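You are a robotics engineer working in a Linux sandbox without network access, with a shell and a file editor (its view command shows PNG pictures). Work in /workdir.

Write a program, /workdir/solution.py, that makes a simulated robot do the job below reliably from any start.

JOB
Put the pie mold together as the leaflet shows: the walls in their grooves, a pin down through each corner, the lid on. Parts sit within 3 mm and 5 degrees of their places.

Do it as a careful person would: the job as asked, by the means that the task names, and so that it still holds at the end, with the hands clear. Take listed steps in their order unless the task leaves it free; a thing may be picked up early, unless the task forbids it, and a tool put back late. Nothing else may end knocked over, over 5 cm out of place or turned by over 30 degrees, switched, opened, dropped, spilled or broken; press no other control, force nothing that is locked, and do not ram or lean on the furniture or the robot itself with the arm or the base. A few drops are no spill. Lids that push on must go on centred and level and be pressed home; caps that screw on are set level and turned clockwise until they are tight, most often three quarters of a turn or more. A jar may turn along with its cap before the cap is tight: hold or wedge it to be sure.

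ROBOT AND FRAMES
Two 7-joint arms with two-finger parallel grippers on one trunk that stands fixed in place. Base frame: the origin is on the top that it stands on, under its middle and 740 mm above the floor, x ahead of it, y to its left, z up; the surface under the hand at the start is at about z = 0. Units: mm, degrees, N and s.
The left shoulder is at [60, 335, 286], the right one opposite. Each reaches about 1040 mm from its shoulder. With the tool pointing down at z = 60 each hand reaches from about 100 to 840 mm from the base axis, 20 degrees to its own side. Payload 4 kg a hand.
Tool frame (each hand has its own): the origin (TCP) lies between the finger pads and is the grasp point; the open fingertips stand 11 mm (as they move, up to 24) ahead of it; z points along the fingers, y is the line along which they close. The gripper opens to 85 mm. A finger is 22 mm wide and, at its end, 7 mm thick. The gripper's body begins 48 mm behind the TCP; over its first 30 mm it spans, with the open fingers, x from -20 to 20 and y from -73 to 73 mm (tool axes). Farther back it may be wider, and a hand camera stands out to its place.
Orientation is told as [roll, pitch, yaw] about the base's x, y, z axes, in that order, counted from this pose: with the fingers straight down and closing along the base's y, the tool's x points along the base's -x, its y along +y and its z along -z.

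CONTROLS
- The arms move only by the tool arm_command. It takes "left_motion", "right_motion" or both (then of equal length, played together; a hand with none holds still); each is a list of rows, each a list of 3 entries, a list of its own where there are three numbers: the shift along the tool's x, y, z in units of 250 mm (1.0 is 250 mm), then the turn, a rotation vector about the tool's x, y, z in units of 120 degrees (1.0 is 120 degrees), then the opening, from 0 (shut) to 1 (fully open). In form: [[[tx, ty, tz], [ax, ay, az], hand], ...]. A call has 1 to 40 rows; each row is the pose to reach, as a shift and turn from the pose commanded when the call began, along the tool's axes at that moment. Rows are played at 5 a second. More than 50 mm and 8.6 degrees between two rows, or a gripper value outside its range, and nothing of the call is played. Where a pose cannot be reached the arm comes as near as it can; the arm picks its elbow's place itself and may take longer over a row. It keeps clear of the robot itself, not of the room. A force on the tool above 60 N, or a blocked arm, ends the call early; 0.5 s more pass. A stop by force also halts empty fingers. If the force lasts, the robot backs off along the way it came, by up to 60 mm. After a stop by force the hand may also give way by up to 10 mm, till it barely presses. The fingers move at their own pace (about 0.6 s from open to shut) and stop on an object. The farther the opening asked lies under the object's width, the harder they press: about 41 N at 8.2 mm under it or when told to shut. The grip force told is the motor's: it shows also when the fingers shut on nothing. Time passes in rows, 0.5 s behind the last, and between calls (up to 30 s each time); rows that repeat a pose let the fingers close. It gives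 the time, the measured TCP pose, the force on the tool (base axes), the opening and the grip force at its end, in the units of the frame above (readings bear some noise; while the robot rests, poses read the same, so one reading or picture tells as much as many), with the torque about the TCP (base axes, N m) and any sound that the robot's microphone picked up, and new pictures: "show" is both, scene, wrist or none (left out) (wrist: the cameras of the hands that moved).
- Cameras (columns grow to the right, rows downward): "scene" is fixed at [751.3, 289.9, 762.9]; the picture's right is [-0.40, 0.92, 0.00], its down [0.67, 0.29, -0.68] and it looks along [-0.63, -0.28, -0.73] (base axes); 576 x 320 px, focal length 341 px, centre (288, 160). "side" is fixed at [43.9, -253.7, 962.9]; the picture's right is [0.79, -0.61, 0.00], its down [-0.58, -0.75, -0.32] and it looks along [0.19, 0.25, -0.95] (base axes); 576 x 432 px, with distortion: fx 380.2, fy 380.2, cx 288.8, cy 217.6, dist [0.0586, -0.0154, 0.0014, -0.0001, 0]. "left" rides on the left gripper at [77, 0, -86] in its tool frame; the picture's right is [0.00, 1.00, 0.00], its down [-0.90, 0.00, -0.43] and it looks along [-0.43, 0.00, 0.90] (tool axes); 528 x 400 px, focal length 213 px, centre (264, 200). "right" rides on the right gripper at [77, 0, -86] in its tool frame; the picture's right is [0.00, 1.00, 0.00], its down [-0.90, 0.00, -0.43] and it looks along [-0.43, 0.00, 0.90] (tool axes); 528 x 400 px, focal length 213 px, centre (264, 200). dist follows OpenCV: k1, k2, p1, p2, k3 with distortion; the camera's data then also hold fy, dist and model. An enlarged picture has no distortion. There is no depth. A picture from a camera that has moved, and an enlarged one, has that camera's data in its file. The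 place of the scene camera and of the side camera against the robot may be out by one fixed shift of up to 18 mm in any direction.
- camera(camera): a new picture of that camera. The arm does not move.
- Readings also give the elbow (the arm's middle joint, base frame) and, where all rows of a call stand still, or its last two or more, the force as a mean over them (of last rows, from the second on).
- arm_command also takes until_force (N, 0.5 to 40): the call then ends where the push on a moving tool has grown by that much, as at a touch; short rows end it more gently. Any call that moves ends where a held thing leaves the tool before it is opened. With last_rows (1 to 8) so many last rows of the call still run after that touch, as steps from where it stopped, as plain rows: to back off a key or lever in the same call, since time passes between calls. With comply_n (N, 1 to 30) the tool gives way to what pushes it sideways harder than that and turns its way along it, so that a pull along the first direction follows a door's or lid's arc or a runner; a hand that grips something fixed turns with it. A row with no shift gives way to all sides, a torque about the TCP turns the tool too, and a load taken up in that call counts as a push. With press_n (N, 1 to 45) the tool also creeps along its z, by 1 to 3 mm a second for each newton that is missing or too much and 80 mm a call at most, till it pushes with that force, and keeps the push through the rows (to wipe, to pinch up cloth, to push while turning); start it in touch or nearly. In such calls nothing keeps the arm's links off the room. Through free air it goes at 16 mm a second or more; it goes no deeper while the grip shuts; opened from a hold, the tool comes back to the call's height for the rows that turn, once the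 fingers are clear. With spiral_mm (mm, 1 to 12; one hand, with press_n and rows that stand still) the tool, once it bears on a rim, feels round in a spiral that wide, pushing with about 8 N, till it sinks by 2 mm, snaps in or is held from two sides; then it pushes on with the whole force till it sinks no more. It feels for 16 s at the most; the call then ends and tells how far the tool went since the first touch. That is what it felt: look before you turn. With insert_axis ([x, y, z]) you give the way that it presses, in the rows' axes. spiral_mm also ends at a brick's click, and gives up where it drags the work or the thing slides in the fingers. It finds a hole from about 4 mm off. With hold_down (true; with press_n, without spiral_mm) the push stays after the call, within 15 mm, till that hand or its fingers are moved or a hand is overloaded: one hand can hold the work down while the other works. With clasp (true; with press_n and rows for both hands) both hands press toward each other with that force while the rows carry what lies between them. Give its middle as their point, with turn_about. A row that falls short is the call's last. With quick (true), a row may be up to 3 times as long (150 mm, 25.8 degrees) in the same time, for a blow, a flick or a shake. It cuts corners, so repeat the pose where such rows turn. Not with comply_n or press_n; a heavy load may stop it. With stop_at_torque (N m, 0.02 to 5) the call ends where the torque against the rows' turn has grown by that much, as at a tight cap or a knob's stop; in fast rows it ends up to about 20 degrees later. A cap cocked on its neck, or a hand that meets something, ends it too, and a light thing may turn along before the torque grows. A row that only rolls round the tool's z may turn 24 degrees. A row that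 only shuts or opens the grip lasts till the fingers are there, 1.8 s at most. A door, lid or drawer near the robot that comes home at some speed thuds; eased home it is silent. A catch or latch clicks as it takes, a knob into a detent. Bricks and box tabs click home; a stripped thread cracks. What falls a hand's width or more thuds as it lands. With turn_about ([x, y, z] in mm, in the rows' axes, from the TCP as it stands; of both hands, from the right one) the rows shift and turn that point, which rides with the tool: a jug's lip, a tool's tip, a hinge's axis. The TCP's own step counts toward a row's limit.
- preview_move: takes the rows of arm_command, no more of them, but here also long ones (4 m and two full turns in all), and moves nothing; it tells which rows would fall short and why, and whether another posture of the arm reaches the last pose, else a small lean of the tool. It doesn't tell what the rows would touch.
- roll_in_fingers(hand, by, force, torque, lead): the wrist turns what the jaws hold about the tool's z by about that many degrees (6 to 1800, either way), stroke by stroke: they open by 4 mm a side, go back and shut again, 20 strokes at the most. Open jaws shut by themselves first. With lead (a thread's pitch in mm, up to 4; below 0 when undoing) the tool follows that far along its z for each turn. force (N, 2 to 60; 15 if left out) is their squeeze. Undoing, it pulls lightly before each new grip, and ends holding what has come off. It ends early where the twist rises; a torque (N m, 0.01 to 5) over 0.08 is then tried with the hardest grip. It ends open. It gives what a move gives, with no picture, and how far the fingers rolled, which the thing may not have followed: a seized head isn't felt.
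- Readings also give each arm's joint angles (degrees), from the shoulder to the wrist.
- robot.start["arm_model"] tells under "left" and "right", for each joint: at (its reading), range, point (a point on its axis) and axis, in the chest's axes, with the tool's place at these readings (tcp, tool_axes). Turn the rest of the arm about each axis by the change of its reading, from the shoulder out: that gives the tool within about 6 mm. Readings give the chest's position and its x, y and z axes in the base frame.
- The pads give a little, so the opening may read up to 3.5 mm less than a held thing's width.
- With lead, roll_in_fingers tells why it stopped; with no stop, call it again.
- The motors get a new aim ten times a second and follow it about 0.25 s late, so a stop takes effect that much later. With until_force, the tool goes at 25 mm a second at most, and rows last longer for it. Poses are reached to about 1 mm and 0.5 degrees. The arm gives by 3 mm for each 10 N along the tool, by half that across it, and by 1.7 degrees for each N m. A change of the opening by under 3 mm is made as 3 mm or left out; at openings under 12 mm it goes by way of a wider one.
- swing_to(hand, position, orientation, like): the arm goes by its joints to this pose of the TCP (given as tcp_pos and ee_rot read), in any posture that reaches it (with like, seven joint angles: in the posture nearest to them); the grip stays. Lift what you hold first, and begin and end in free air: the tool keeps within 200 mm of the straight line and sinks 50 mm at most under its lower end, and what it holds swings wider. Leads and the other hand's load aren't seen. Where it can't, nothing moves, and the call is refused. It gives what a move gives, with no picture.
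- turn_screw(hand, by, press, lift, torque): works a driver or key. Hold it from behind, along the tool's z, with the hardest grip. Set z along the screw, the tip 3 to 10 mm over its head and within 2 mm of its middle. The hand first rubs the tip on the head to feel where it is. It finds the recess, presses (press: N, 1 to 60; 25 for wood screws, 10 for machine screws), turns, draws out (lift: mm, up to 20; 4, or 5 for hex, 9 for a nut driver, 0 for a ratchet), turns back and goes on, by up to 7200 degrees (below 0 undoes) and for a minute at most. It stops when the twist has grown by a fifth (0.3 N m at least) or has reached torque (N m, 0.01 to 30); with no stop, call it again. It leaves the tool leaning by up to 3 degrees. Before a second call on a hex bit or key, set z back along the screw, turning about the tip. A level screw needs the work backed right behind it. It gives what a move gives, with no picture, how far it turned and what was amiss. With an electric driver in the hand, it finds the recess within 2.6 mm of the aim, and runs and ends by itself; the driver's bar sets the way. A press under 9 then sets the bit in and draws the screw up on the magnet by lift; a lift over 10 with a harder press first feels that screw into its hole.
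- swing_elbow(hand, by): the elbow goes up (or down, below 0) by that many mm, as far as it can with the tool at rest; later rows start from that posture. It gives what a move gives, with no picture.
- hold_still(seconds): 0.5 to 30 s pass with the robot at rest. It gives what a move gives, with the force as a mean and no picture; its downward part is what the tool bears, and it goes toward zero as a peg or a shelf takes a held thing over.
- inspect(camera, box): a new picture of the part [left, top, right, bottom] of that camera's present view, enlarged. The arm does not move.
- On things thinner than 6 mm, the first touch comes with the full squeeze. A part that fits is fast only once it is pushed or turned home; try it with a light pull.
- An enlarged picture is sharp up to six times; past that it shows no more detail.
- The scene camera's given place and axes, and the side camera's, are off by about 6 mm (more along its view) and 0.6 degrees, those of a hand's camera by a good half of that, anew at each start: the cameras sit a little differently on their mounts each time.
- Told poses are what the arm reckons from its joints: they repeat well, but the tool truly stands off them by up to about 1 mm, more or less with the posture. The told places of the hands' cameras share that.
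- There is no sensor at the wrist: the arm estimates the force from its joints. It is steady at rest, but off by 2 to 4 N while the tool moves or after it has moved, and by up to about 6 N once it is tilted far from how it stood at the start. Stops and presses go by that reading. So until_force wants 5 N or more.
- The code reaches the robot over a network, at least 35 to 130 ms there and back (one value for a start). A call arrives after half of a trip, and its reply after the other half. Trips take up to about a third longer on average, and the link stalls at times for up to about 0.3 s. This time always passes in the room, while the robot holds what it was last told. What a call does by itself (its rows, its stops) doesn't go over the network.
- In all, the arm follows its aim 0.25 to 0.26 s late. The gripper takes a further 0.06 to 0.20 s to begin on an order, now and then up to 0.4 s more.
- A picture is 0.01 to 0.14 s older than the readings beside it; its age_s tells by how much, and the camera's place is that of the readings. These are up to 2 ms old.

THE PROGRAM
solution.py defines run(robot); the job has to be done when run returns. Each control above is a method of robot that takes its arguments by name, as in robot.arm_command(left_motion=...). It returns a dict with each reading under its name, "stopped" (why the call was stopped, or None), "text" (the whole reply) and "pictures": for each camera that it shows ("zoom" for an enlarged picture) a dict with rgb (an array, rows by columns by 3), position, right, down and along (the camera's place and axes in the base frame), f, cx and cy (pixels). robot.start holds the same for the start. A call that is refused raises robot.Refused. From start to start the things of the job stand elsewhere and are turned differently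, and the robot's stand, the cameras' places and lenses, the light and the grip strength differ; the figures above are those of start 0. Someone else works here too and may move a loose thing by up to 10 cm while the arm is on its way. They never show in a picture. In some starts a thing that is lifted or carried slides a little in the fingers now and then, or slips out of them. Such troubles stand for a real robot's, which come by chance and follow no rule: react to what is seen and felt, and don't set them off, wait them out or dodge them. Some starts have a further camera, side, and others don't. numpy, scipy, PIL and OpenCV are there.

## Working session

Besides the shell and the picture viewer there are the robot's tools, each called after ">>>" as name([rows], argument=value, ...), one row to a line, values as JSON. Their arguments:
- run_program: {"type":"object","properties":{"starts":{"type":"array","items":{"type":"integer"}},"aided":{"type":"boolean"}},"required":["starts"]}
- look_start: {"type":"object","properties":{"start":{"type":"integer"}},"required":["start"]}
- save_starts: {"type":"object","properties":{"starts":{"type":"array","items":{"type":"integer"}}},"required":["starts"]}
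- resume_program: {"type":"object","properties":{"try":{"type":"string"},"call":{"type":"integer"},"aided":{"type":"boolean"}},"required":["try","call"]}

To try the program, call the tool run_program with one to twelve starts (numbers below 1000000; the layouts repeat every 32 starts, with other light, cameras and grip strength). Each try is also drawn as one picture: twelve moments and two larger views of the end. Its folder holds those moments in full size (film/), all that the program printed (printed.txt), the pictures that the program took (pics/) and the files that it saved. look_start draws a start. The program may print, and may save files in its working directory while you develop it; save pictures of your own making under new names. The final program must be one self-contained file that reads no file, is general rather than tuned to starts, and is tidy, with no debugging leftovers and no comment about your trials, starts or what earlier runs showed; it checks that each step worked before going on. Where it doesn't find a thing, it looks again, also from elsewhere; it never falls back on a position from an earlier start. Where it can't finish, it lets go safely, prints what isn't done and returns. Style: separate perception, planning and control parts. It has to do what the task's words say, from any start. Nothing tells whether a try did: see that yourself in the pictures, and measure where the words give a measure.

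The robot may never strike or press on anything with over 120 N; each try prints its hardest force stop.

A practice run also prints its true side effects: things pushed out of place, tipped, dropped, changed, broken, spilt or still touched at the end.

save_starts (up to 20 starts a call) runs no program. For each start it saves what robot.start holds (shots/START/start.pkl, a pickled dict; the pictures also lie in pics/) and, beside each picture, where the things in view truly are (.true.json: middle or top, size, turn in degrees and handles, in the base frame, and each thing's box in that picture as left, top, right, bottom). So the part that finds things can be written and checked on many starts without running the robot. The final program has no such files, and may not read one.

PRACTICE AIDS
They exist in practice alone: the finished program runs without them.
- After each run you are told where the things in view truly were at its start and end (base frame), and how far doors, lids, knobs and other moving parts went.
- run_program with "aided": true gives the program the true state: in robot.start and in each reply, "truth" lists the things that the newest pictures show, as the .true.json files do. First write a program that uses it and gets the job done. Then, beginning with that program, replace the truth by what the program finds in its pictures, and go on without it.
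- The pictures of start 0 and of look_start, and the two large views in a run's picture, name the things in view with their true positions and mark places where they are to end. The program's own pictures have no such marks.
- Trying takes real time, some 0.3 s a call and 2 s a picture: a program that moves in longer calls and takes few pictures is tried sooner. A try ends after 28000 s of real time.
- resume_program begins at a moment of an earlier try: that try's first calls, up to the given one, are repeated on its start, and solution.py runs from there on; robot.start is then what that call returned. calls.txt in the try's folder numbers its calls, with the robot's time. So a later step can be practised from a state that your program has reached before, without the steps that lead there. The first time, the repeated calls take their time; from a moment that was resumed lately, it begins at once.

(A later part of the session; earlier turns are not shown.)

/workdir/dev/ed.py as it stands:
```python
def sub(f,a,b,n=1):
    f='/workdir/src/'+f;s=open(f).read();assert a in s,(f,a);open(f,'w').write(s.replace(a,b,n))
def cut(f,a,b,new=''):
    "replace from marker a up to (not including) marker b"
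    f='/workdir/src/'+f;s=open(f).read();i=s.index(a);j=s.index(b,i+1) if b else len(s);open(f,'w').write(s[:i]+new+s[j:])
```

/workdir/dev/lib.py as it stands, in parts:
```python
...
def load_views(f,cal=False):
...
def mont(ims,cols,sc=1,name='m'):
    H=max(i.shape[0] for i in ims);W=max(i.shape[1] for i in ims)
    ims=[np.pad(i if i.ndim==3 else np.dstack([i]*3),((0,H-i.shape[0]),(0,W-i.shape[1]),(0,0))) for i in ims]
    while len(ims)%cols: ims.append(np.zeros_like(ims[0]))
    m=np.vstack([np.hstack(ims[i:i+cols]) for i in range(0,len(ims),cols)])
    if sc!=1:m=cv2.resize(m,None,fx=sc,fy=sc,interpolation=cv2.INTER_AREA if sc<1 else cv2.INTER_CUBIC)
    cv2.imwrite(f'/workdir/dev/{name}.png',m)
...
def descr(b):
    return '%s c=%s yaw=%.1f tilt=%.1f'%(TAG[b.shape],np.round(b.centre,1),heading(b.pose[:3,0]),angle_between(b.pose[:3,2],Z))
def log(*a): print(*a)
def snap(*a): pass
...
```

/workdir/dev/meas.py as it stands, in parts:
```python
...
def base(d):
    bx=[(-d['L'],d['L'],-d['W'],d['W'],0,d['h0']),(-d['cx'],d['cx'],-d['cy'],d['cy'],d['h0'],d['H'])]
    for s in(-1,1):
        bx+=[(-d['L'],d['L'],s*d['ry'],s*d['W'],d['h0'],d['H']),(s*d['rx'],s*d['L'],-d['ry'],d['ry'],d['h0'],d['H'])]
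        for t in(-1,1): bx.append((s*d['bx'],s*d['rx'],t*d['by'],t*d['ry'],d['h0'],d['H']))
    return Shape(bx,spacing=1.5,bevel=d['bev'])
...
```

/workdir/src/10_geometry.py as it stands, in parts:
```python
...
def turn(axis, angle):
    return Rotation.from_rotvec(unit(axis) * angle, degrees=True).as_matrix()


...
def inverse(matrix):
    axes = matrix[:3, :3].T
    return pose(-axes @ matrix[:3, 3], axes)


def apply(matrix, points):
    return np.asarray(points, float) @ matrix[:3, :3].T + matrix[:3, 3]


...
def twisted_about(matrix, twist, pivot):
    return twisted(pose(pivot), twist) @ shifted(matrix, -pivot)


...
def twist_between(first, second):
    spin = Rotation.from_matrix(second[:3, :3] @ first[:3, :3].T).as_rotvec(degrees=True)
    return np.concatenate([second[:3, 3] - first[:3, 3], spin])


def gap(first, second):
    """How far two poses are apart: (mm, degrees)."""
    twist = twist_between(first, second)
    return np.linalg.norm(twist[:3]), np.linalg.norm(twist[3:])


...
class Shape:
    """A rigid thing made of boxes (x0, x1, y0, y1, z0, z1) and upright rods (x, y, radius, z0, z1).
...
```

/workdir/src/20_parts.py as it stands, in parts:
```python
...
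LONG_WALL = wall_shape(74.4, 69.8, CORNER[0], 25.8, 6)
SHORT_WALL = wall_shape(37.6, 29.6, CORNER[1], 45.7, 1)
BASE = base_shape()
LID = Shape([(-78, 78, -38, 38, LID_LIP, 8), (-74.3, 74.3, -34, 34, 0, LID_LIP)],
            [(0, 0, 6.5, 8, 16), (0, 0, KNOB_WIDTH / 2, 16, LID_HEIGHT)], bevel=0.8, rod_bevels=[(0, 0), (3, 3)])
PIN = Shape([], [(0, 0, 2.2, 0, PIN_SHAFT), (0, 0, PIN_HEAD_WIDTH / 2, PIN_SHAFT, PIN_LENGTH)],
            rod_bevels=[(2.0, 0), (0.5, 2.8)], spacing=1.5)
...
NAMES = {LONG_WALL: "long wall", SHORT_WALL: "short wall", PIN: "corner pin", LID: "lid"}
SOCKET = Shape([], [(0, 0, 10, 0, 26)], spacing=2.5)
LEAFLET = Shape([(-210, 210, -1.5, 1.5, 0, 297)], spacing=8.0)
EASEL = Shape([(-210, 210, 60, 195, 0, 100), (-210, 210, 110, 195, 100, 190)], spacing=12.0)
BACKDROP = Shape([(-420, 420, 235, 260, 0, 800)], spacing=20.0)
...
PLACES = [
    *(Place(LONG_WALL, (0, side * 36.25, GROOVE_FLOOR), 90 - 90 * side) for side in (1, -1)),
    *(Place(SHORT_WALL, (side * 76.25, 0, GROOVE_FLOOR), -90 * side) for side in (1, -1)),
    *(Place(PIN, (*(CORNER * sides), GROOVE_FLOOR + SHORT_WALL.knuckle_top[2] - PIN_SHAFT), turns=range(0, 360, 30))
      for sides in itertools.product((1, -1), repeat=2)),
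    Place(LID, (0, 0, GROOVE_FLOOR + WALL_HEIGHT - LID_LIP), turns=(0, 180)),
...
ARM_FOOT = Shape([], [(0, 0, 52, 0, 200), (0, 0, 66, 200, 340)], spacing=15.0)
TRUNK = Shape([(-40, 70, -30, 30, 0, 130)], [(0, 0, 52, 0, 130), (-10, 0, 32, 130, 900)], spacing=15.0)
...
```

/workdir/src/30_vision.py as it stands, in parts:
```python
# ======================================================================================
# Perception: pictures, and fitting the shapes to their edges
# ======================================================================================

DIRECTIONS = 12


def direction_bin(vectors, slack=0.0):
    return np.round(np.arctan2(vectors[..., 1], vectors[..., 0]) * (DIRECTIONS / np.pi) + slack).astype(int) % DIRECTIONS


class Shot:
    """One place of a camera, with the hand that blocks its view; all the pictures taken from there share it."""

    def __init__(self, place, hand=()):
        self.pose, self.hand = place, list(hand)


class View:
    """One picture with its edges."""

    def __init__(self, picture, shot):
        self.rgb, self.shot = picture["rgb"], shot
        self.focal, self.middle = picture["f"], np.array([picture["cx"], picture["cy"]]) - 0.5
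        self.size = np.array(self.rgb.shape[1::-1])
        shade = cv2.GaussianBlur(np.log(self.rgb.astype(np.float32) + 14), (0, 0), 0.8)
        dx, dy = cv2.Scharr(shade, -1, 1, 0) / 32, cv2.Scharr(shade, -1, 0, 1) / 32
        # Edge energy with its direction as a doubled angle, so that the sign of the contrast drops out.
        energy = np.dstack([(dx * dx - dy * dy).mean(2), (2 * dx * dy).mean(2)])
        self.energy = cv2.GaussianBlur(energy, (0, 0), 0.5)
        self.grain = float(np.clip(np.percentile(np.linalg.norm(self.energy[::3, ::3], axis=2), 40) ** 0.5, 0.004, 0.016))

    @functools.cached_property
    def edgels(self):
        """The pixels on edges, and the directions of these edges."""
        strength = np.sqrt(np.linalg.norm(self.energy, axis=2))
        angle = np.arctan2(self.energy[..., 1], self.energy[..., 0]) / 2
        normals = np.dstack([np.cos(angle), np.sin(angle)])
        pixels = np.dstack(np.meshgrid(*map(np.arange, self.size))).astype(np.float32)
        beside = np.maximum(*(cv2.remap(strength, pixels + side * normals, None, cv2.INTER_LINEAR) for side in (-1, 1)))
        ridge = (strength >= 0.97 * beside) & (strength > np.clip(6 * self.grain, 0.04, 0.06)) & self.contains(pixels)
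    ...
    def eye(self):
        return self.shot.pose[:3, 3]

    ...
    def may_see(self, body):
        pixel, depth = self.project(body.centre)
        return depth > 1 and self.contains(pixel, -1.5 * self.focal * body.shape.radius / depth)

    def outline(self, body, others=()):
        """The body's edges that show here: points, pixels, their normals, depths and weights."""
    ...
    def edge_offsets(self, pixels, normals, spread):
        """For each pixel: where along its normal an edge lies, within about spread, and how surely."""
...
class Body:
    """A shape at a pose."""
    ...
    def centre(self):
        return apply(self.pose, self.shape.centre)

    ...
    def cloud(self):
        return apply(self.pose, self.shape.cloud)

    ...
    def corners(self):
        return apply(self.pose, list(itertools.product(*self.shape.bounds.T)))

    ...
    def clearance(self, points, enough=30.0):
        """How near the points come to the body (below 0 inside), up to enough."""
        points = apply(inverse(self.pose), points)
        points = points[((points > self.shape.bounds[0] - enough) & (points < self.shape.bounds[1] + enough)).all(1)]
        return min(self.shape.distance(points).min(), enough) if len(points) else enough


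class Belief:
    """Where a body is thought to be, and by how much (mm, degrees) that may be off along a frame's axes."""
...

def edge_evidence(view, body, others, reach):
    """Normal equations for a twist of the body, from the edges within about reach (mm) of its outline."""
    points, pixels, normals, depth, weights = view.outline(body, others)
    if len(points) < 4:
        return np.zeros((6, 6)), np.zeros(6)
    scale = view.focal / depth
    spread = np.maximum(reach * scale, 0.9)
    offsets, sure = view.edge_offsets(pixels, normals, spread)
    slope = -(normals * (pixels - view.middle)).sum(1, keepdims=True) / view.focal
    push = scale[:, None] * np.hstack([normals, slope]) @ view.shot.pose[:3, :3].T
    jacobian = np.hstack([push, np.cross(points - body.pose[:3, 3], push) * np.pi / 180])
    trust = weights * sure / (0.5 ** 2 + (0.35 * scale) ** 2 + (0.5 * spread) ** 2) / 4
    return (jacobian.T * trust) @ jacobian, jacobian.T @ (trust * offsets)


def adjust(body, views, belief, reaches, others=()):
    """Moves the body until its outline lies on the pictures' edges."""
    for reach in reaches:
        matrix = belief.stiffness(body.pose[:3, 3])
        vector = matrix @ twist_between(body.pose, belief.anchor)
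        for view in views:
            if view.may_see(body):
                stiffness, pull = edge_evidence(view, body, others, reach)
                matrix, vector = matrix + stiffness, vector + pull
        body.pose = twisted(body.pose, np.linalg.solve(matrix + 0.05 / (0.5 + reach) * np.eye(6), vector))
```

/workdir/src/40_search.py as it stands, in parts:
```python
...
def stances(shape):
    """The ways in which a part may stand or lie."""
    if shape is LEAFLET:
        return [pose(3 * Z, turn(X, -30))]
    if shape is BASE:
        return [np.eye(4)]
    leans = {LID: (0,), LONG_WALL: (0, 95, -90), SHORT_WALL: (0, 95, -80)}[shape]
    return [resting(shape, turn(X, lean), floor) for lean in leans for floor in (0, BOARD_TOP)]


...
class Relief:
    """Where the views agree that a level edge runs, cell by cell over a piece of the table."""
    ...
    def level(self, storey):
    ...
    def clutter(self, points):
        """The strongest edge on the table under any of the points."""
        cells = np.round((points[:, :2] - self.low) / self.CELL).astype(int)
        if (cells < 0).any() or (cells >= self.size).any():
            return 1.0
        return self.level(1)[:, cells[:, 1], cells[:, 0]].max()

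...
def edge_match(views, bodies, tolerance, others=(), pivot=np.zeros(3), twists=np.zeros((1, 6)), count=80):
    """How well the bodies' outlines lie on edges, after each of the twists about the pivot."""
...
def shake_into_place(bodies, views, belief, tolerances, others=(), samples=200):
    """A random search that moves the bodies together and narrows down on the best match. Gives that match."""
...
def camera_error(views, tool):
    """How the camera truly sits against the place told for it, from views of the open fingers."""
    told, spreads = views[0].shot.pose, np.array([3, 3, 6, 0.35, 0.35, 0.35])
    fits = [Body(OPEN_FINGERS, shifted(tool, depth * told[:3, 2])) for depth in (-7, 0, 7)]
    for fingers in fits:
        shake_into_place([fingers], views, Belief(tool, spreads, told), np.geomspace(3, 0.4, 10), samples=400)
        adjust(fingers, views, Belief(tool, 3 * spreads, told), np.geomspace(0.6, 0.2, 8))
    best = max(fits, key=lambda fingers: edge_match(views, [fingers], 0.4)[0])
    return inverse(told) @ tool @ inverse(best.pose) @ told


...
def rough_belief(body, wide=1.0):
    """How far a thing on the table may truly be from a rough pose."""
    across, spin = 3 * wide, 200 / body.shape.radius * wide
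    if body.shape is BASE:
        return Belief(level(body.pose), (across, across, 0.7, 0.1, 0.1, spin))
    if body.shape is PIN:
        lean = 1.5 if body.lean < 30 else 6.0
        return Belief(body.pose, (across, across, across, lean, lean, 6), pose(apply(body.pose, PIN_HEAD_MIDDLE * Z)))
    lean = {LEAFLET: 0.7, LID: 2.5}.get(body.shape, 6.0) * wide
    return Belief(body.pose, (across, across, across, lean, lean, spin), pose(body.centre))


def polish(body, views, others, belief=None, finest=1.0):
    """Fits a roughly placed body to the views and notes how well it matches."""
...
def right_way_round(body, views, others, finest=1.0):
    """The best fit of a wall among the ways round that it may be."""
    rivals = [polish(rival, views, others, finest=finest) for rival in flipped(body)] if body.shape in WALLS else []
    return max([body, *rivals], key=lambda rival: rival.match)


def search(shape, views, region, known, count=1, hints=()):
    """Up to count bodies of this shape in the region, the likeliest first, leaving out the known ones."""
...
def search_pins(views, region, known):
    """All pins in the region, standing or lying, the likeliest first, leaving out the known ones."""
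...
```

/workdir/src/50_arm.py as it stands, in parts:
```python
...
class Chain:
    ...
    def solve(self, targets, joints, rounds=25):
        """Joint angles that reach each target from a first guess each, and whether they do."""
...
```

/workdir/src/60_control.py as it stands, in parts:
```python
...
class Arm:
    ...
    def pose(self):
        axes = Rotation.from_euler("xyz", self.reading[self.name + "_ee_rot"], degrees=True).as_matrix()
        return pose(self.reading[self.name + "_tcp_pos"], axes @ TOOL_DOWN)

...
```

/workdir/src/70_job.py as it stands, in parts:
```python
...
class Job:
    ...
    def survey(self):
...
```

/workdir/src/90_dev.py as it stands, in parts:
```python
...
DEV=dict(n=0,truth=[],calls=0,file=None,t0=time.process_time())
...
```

```bash
cd /workdir && python - <<'EOF'
exec(open('/workdir/dev/ed.py').read())
# ---- vision: rigid groups
cut('30_vision.py','def edge_evidence(',None,'''def edge_evidence(view, body, others, reach, pivot):
    """Normal equations for a twist of the body about the pivot, from the edges within about reach (mm) of its outline."""
    points, pixels, normals, depth, weights = view.outline(body, others)
    if len(points) < 4:
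        return np.zeros((6, 6)), np.zeros(6)
    scale = view.focal / depth
    spread = np.maximum(reach * scale, 0.9)
    offsets, sure = view.edge_offsets(pixels, normals, spread)
    slope = -(normals * (pixels - view.middle)).sum(1, keepdims=True) / view.focal
    push = scale[:, None] * np.hstack([normals, slope]) @ view.shot.pose[:3, :3].T
    jacobian = np.hstack([push, np.cross(points - pivot, push) * np.pi / 180])
    trust = weights * sure / (0.5 ** 2 + (0.35 * scale) ** 2 + (0.5 * spread) ** 2) / 4
    return (jacobian.T * trust) @ jacobian, jacobian.T @ (trust * offsets)


def adjust(bodies, views, belief, reaches, others=()):
    """Moves the bodies together until their outlines lie on the pictures' edges; the belief is about the first."""
    for reach in reaches:
        pivot = bodies[0].pose[:3, 3]
        matrix = belief.stiffness(pivot)
        vector = matrix @ twist_between(bodies[0].pose, belief.anchor)
        for view, body in itertools.product(views, bodies):
            if view.may_see(body):
                stiffness, pull = edge_evidence(view, body, others, reach, pivot)
                matrix, vector = matrix + stiffness, vector + pull
        step = np.linalg.solve(matrix + 0.05 / (0.5 + reach) * np.eye(6), vector)
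        for body in bodies:
            body.pose = twisted_about(body.pose, step, pivot)
''')
sub('40_search.py',"adjust(fingers, views","adjust([fingers], views")
sub('40_search.py',"adjust(body, views","adjust([body], views")
sub('40_search.py','''    if shape is BASE:
        return [np.eye(4)]
''','''    if shape not in NAMES:
        return [np.eye(4)]
''')
sub('40_search.py',"if body.shape is BASE:","if body.shape not in (*NAMES, LEAFLET):")
sub('40_search.py',"across, across, 0.7, 0.1, 0.1, spin","across, across, 1.0, 0.25, 0.25, spin")
sub('20_parts.py','''
# ======================================================================================
# The robot's own shapes''','''MOLD_ROOM = Shape([(-92, 92, -52, 52, 0, 200)], spacing=8.0)


def assembly(places):
    """The base with parts in these places, as one shape."""
    boxes, rods = [], []
    for shape, where in [(BASE, np.eye(4)), *((place.shape, place.pose) for place in places)]:
        boxes += list(np.dstack([apply(where, shape.low), apply(where, shape.high)]))
        rods += [(*apply(where, (x, y, 0))[:2], radius, z0 + where[2, 3], z1 + where[2, 3]) for x, y, radius, z0, z1 in shape.rods]
    return Shape(boxes, rods, bevel=0.6, spacing=4.0)


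# ======================================================================================
# The robot's own shapes''')
open('/workdir/src/45_table.py','w').write('''# ======================================================================================
# Perception: what is known of the things on the table
# ======================================================================================

TABLE_REGION = np.array([(20.0, -500), (880, 600)])
LEAST_MATCH = {LEAFLET: 0.4, BASE: 0.3, LID: 0.35, LONG_WALL: 0.33, SHORT_WALL: 0.33, PIN: 0.5}


class Table:
    """The mold's base, the parts that are in their places on it, the loose parts, and the obstacles."""

    def __init__(self, arm_roots):
        self.fixtures = [Body(ARM_FOOT, pose(root)) for root in arm_roots] + [Body(TRUNK, np.eye(4))]
        self.leaflet, self.base, self.relief = None, None, None
        self.sockets, self.loose, self.placed = [], [], {}

    @property
    def mold(self):
        return [self.base, *self.placed.values()] if self.base else []

    @property
    def due(self):
        """The kind of part whose turn it is, or None once all are in place."""
        return next((place.shape for place in PLACES if place not in self.placed), None)

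    def bodies(self, *left_out):
        stand = [self.leaflet, Body(EASEL, level(self.leaflet.pose))] if self.leaflet else []
        return [body for body in (*self.fixtures, *stand, *self.sockets, *self.mold, *self.loose) if body not in left_out]

    def obstacles(self, *left_out):
        """The bodies, and a screen behind the leaflet, where the table ends and furniture may stand."""
        return self.bodies(*left_out) + ([Body(BACKDROP, level(self.leaflet.pose))] if self.leaflet else [])

    def goal(self, place, spin=0.0):
        return self.base.pose @ place.pose @ pose(axes=turn(Z, spin))

    def nearest_goal(self, place, part):
        return min((self.goal(place, spin) for spin in place.turns), key=lambda goal: gap(goal, part.pose)[1])

    def open_places(self, shape):
        return [place for place in PLACES if place.shape is shape and place not in self.placed]

    def goals(self, shape):
        return [self.goal(place, spin) for place in self.open_places(shape) for spin in place.turns]

    def missing(self, shape, held=()):
        return max(0, len(self.open_places(shape)) - sum(part.shape is shape for part in (*self.loose, *held)))

    def in_the_way(self):
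        """The loose parts that lie where the mold is to grow."""
        return [part for part in self.loose if Body(MOLD_ROOM, self.base.pose).clearance(part.cloud) < 4]

    def is_free(self, part):
        """Whether the table is bare, as far as the last survey saw, where this part would be."""
        things = np.vstack([body.corners[:, :2] for body in self.bodies()]).astype(np.float32)
        hull = cv2.convexHull(things)
        if any(cv2.pointPolygonTest(hull, tuple(corner[:2]), False) < 0 for corner in part.corners):
            return False
        low, high = part.shape.bounds + [[-6], [6]]
        spread = np.stack(np.meshgrid(*(np.arange(a, b + 3, 4.0) for a, b in zip(low, high))), -1).reshape(-1, 3)
        return self.relief.clutter(apply(part.pose, spread)) < 0.2

    # ---------------------------------------------------------------------------- the mold

    def locate_mold(self, views, others=(), spread=1.0, finest=1.0):
        """Fits the base with all that is on it. Gives how well they match."""
        others = [*self.bodies(), *others]
        for place, part in self.placed.items():
            part.pose = self.nearest_goal(place, part)
        belief = rough_belief(self.base, spread)
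        shake_into_place(self.mold, views, belief, np.geomspace(3.5 * spread, 1.2 * finest, 7), others)
        adjust(self.mold, views, belief, finest * np.array([1.5, 1.2, 1]), others)
        adjust([self.base], views, Belief(self.base.pose, (0.5, 0.5, 0.5, 0.1, 0.1, 0.3)), [finest] * 3, others)
        for part in self.placed.values():
            play = Belief(part.pose, (0.7, 0.7, 0.4, 0.7, 0.4, 0.4), part.pose)
            adjust([part], views, play, finest * np.array([1.5, 1.2, 1, 1, 1]), others)
        return edge_match(views, self.mold, 1.2 * finest, others)[0]

    def search_mold(self, views):
        """Looks all over the table for the base with what is on it."""
        shape = assembly(self.placed) if self.placed else BASE
        found = search(shape, views, TABLE_REGION, self.bodies(*self.mold), hints=self.mold and [Body(shape, self.base.pose)])
        log("  search mold", [(body.match, body.centre) for body in found])  # DEV
        if found and found[0].match > LEAST_MATCH[BASE]:
            for part in self.placed.values():
                part.pose = found[0].pose @ inverse(self.base.pose) @ part.pose
            self.base = Body(BASE, found[0].pose)

    def misfits(self, views):
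        """For each filled place: how far (mm) the part is beside it and above it, and how well it matches.

        Each shot is first brought into line with the mold, so that the arm's own errors drop out.
        """
        shots = {}
        for view in views:
            shots.setdefault(view.shot, []).append(view)
        for shot, own in shots.items():
            before = self.base.pose
            self.locate_mold(own, spread=0.6, finest=0.7)
            for earlier in itertools.takewhile(lambda other: other is not shot, shots):
                earlier.pose = self.base.pose @ inverse(before) @ earlier.pose
        found = {}
        for place, part in self.placed.items():
            goal = Body(part.shape, self.nearest_goal(place, part))
            polish(part, views, self.bodies(), Belief(goal.pose, (1.5, 1.5, 2.5, 2, 2, 1), pose(goal.centre)), 0.7)
            rises = [part.centre - goal.centre] if part.shape is PIN else part.corners - goal.corners
            found[place] = np.linalg.norm((part.centre - goal.centre)[:2]), np.max(rises, 0)[2], part.match
            log("  misfit", descr(part), np.round(found[place], 1))  # DEV
        return found

    # ---------------------------------------------------------------------------- the loose parts

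    def take_stock(self, views, held):
        """Finds the loose parts anew in views of the whole table."""
        hints, self.loose = self.loose, []
        for shape in (LID, PIN, LONG_WALL, SHORT_WALL):
            if self.missing(shape, held):
                found = search(shape, views, TABLE_REGION, self.bodies(), self.missing(shape, held), hints)
                log("  find", [descr(body) for body in found])  # DEV
                self.loose += [body for body in found if body.match > LEAST_MATCH[shape]]
            if shape is PIN and not self.sockets:
                self.sockets = [Body(SOCKET, pin.pose) for pin in self.loose if pin.shape is PIN and pin.lean < 30]
        self.relief = Relief(views, TABLE_REGION, self.bodies())

    def refresh(self, part, views, finest=0.7):
        """Fits a loose part to close views. Tells whether it is still there."""
        others = self.bodies(part)
        if part.shape is PIN:
            found = search_pins(views, part.centre[:2] + [[-45], [45]], others)
            best = min(found, key=lambda pin: np.linalg.norm(pin.centre - part.centre), default=Body(PIN, part.pose))
        else:
            best = right_way_round(polish(Body(part.shape, part.pose), views, others, finest=finest), views, others, finest)
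        log("  refresh", descr(best))  # DEV
        snap("refresh", views, [best], others)  # DEV
        if best.match > LEAST_MATCH[part.shape]:
            part.pose, part.match = best.pose, best.match
        return best.match > LEAST_MATCH[part.shape]
''')
EOF
cat > dev/c2.py <<'EOF'
exec(open('/workdir/dev/lib.py').read())
ims=[]
for s in [int(a) for a in sys.argv[1:]]:
    views,ex=load_views(f'/workdir/runs/009_start{s}/survey.pkl',True)
    tb=Table([np.array([60,330,0]),np.array([60,-330,0])])
    tb.leaflet,=search(LEAFLET,views,TABLE_REGION,tb.bodies());tb.search_mold(views)
    tb.take_stock(views,[])
    L=tb.relief.level(1).max(0);im=np.dstack([np.clip(L*400,0,255)]*3).astype(np.uint8)
    im[L>0.2]=(0,0,255)
    for b in tb.bodies():
        c=np.round((b.cloud[:,:2]-tb.relief.low)/3).astype(int);c=c[((c>=0)&(c<tb.relief.size)).all(1)];im[c[:,1],c[:,0]]=(0,200,0)
    ims.append(cv2.resize(im,None,fx=1.7,fy=1.7,interpolation=cv2.INTER_NEAREST))
mont(ims,3)
EOF
python dev/c2.py 3 5 18 | grep -v find
```

```text
  search mold [(np.float64(0.4217056430290245), array([263.21,  79.54,   2.99]))]
  search mold [(np.float64(0.4948703541945648), array([204.89, 120.21,   2.97]))]
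  search mold [(np.float64(0.5658573526705538), array([480.95,  57.95,   2.52]))]
```

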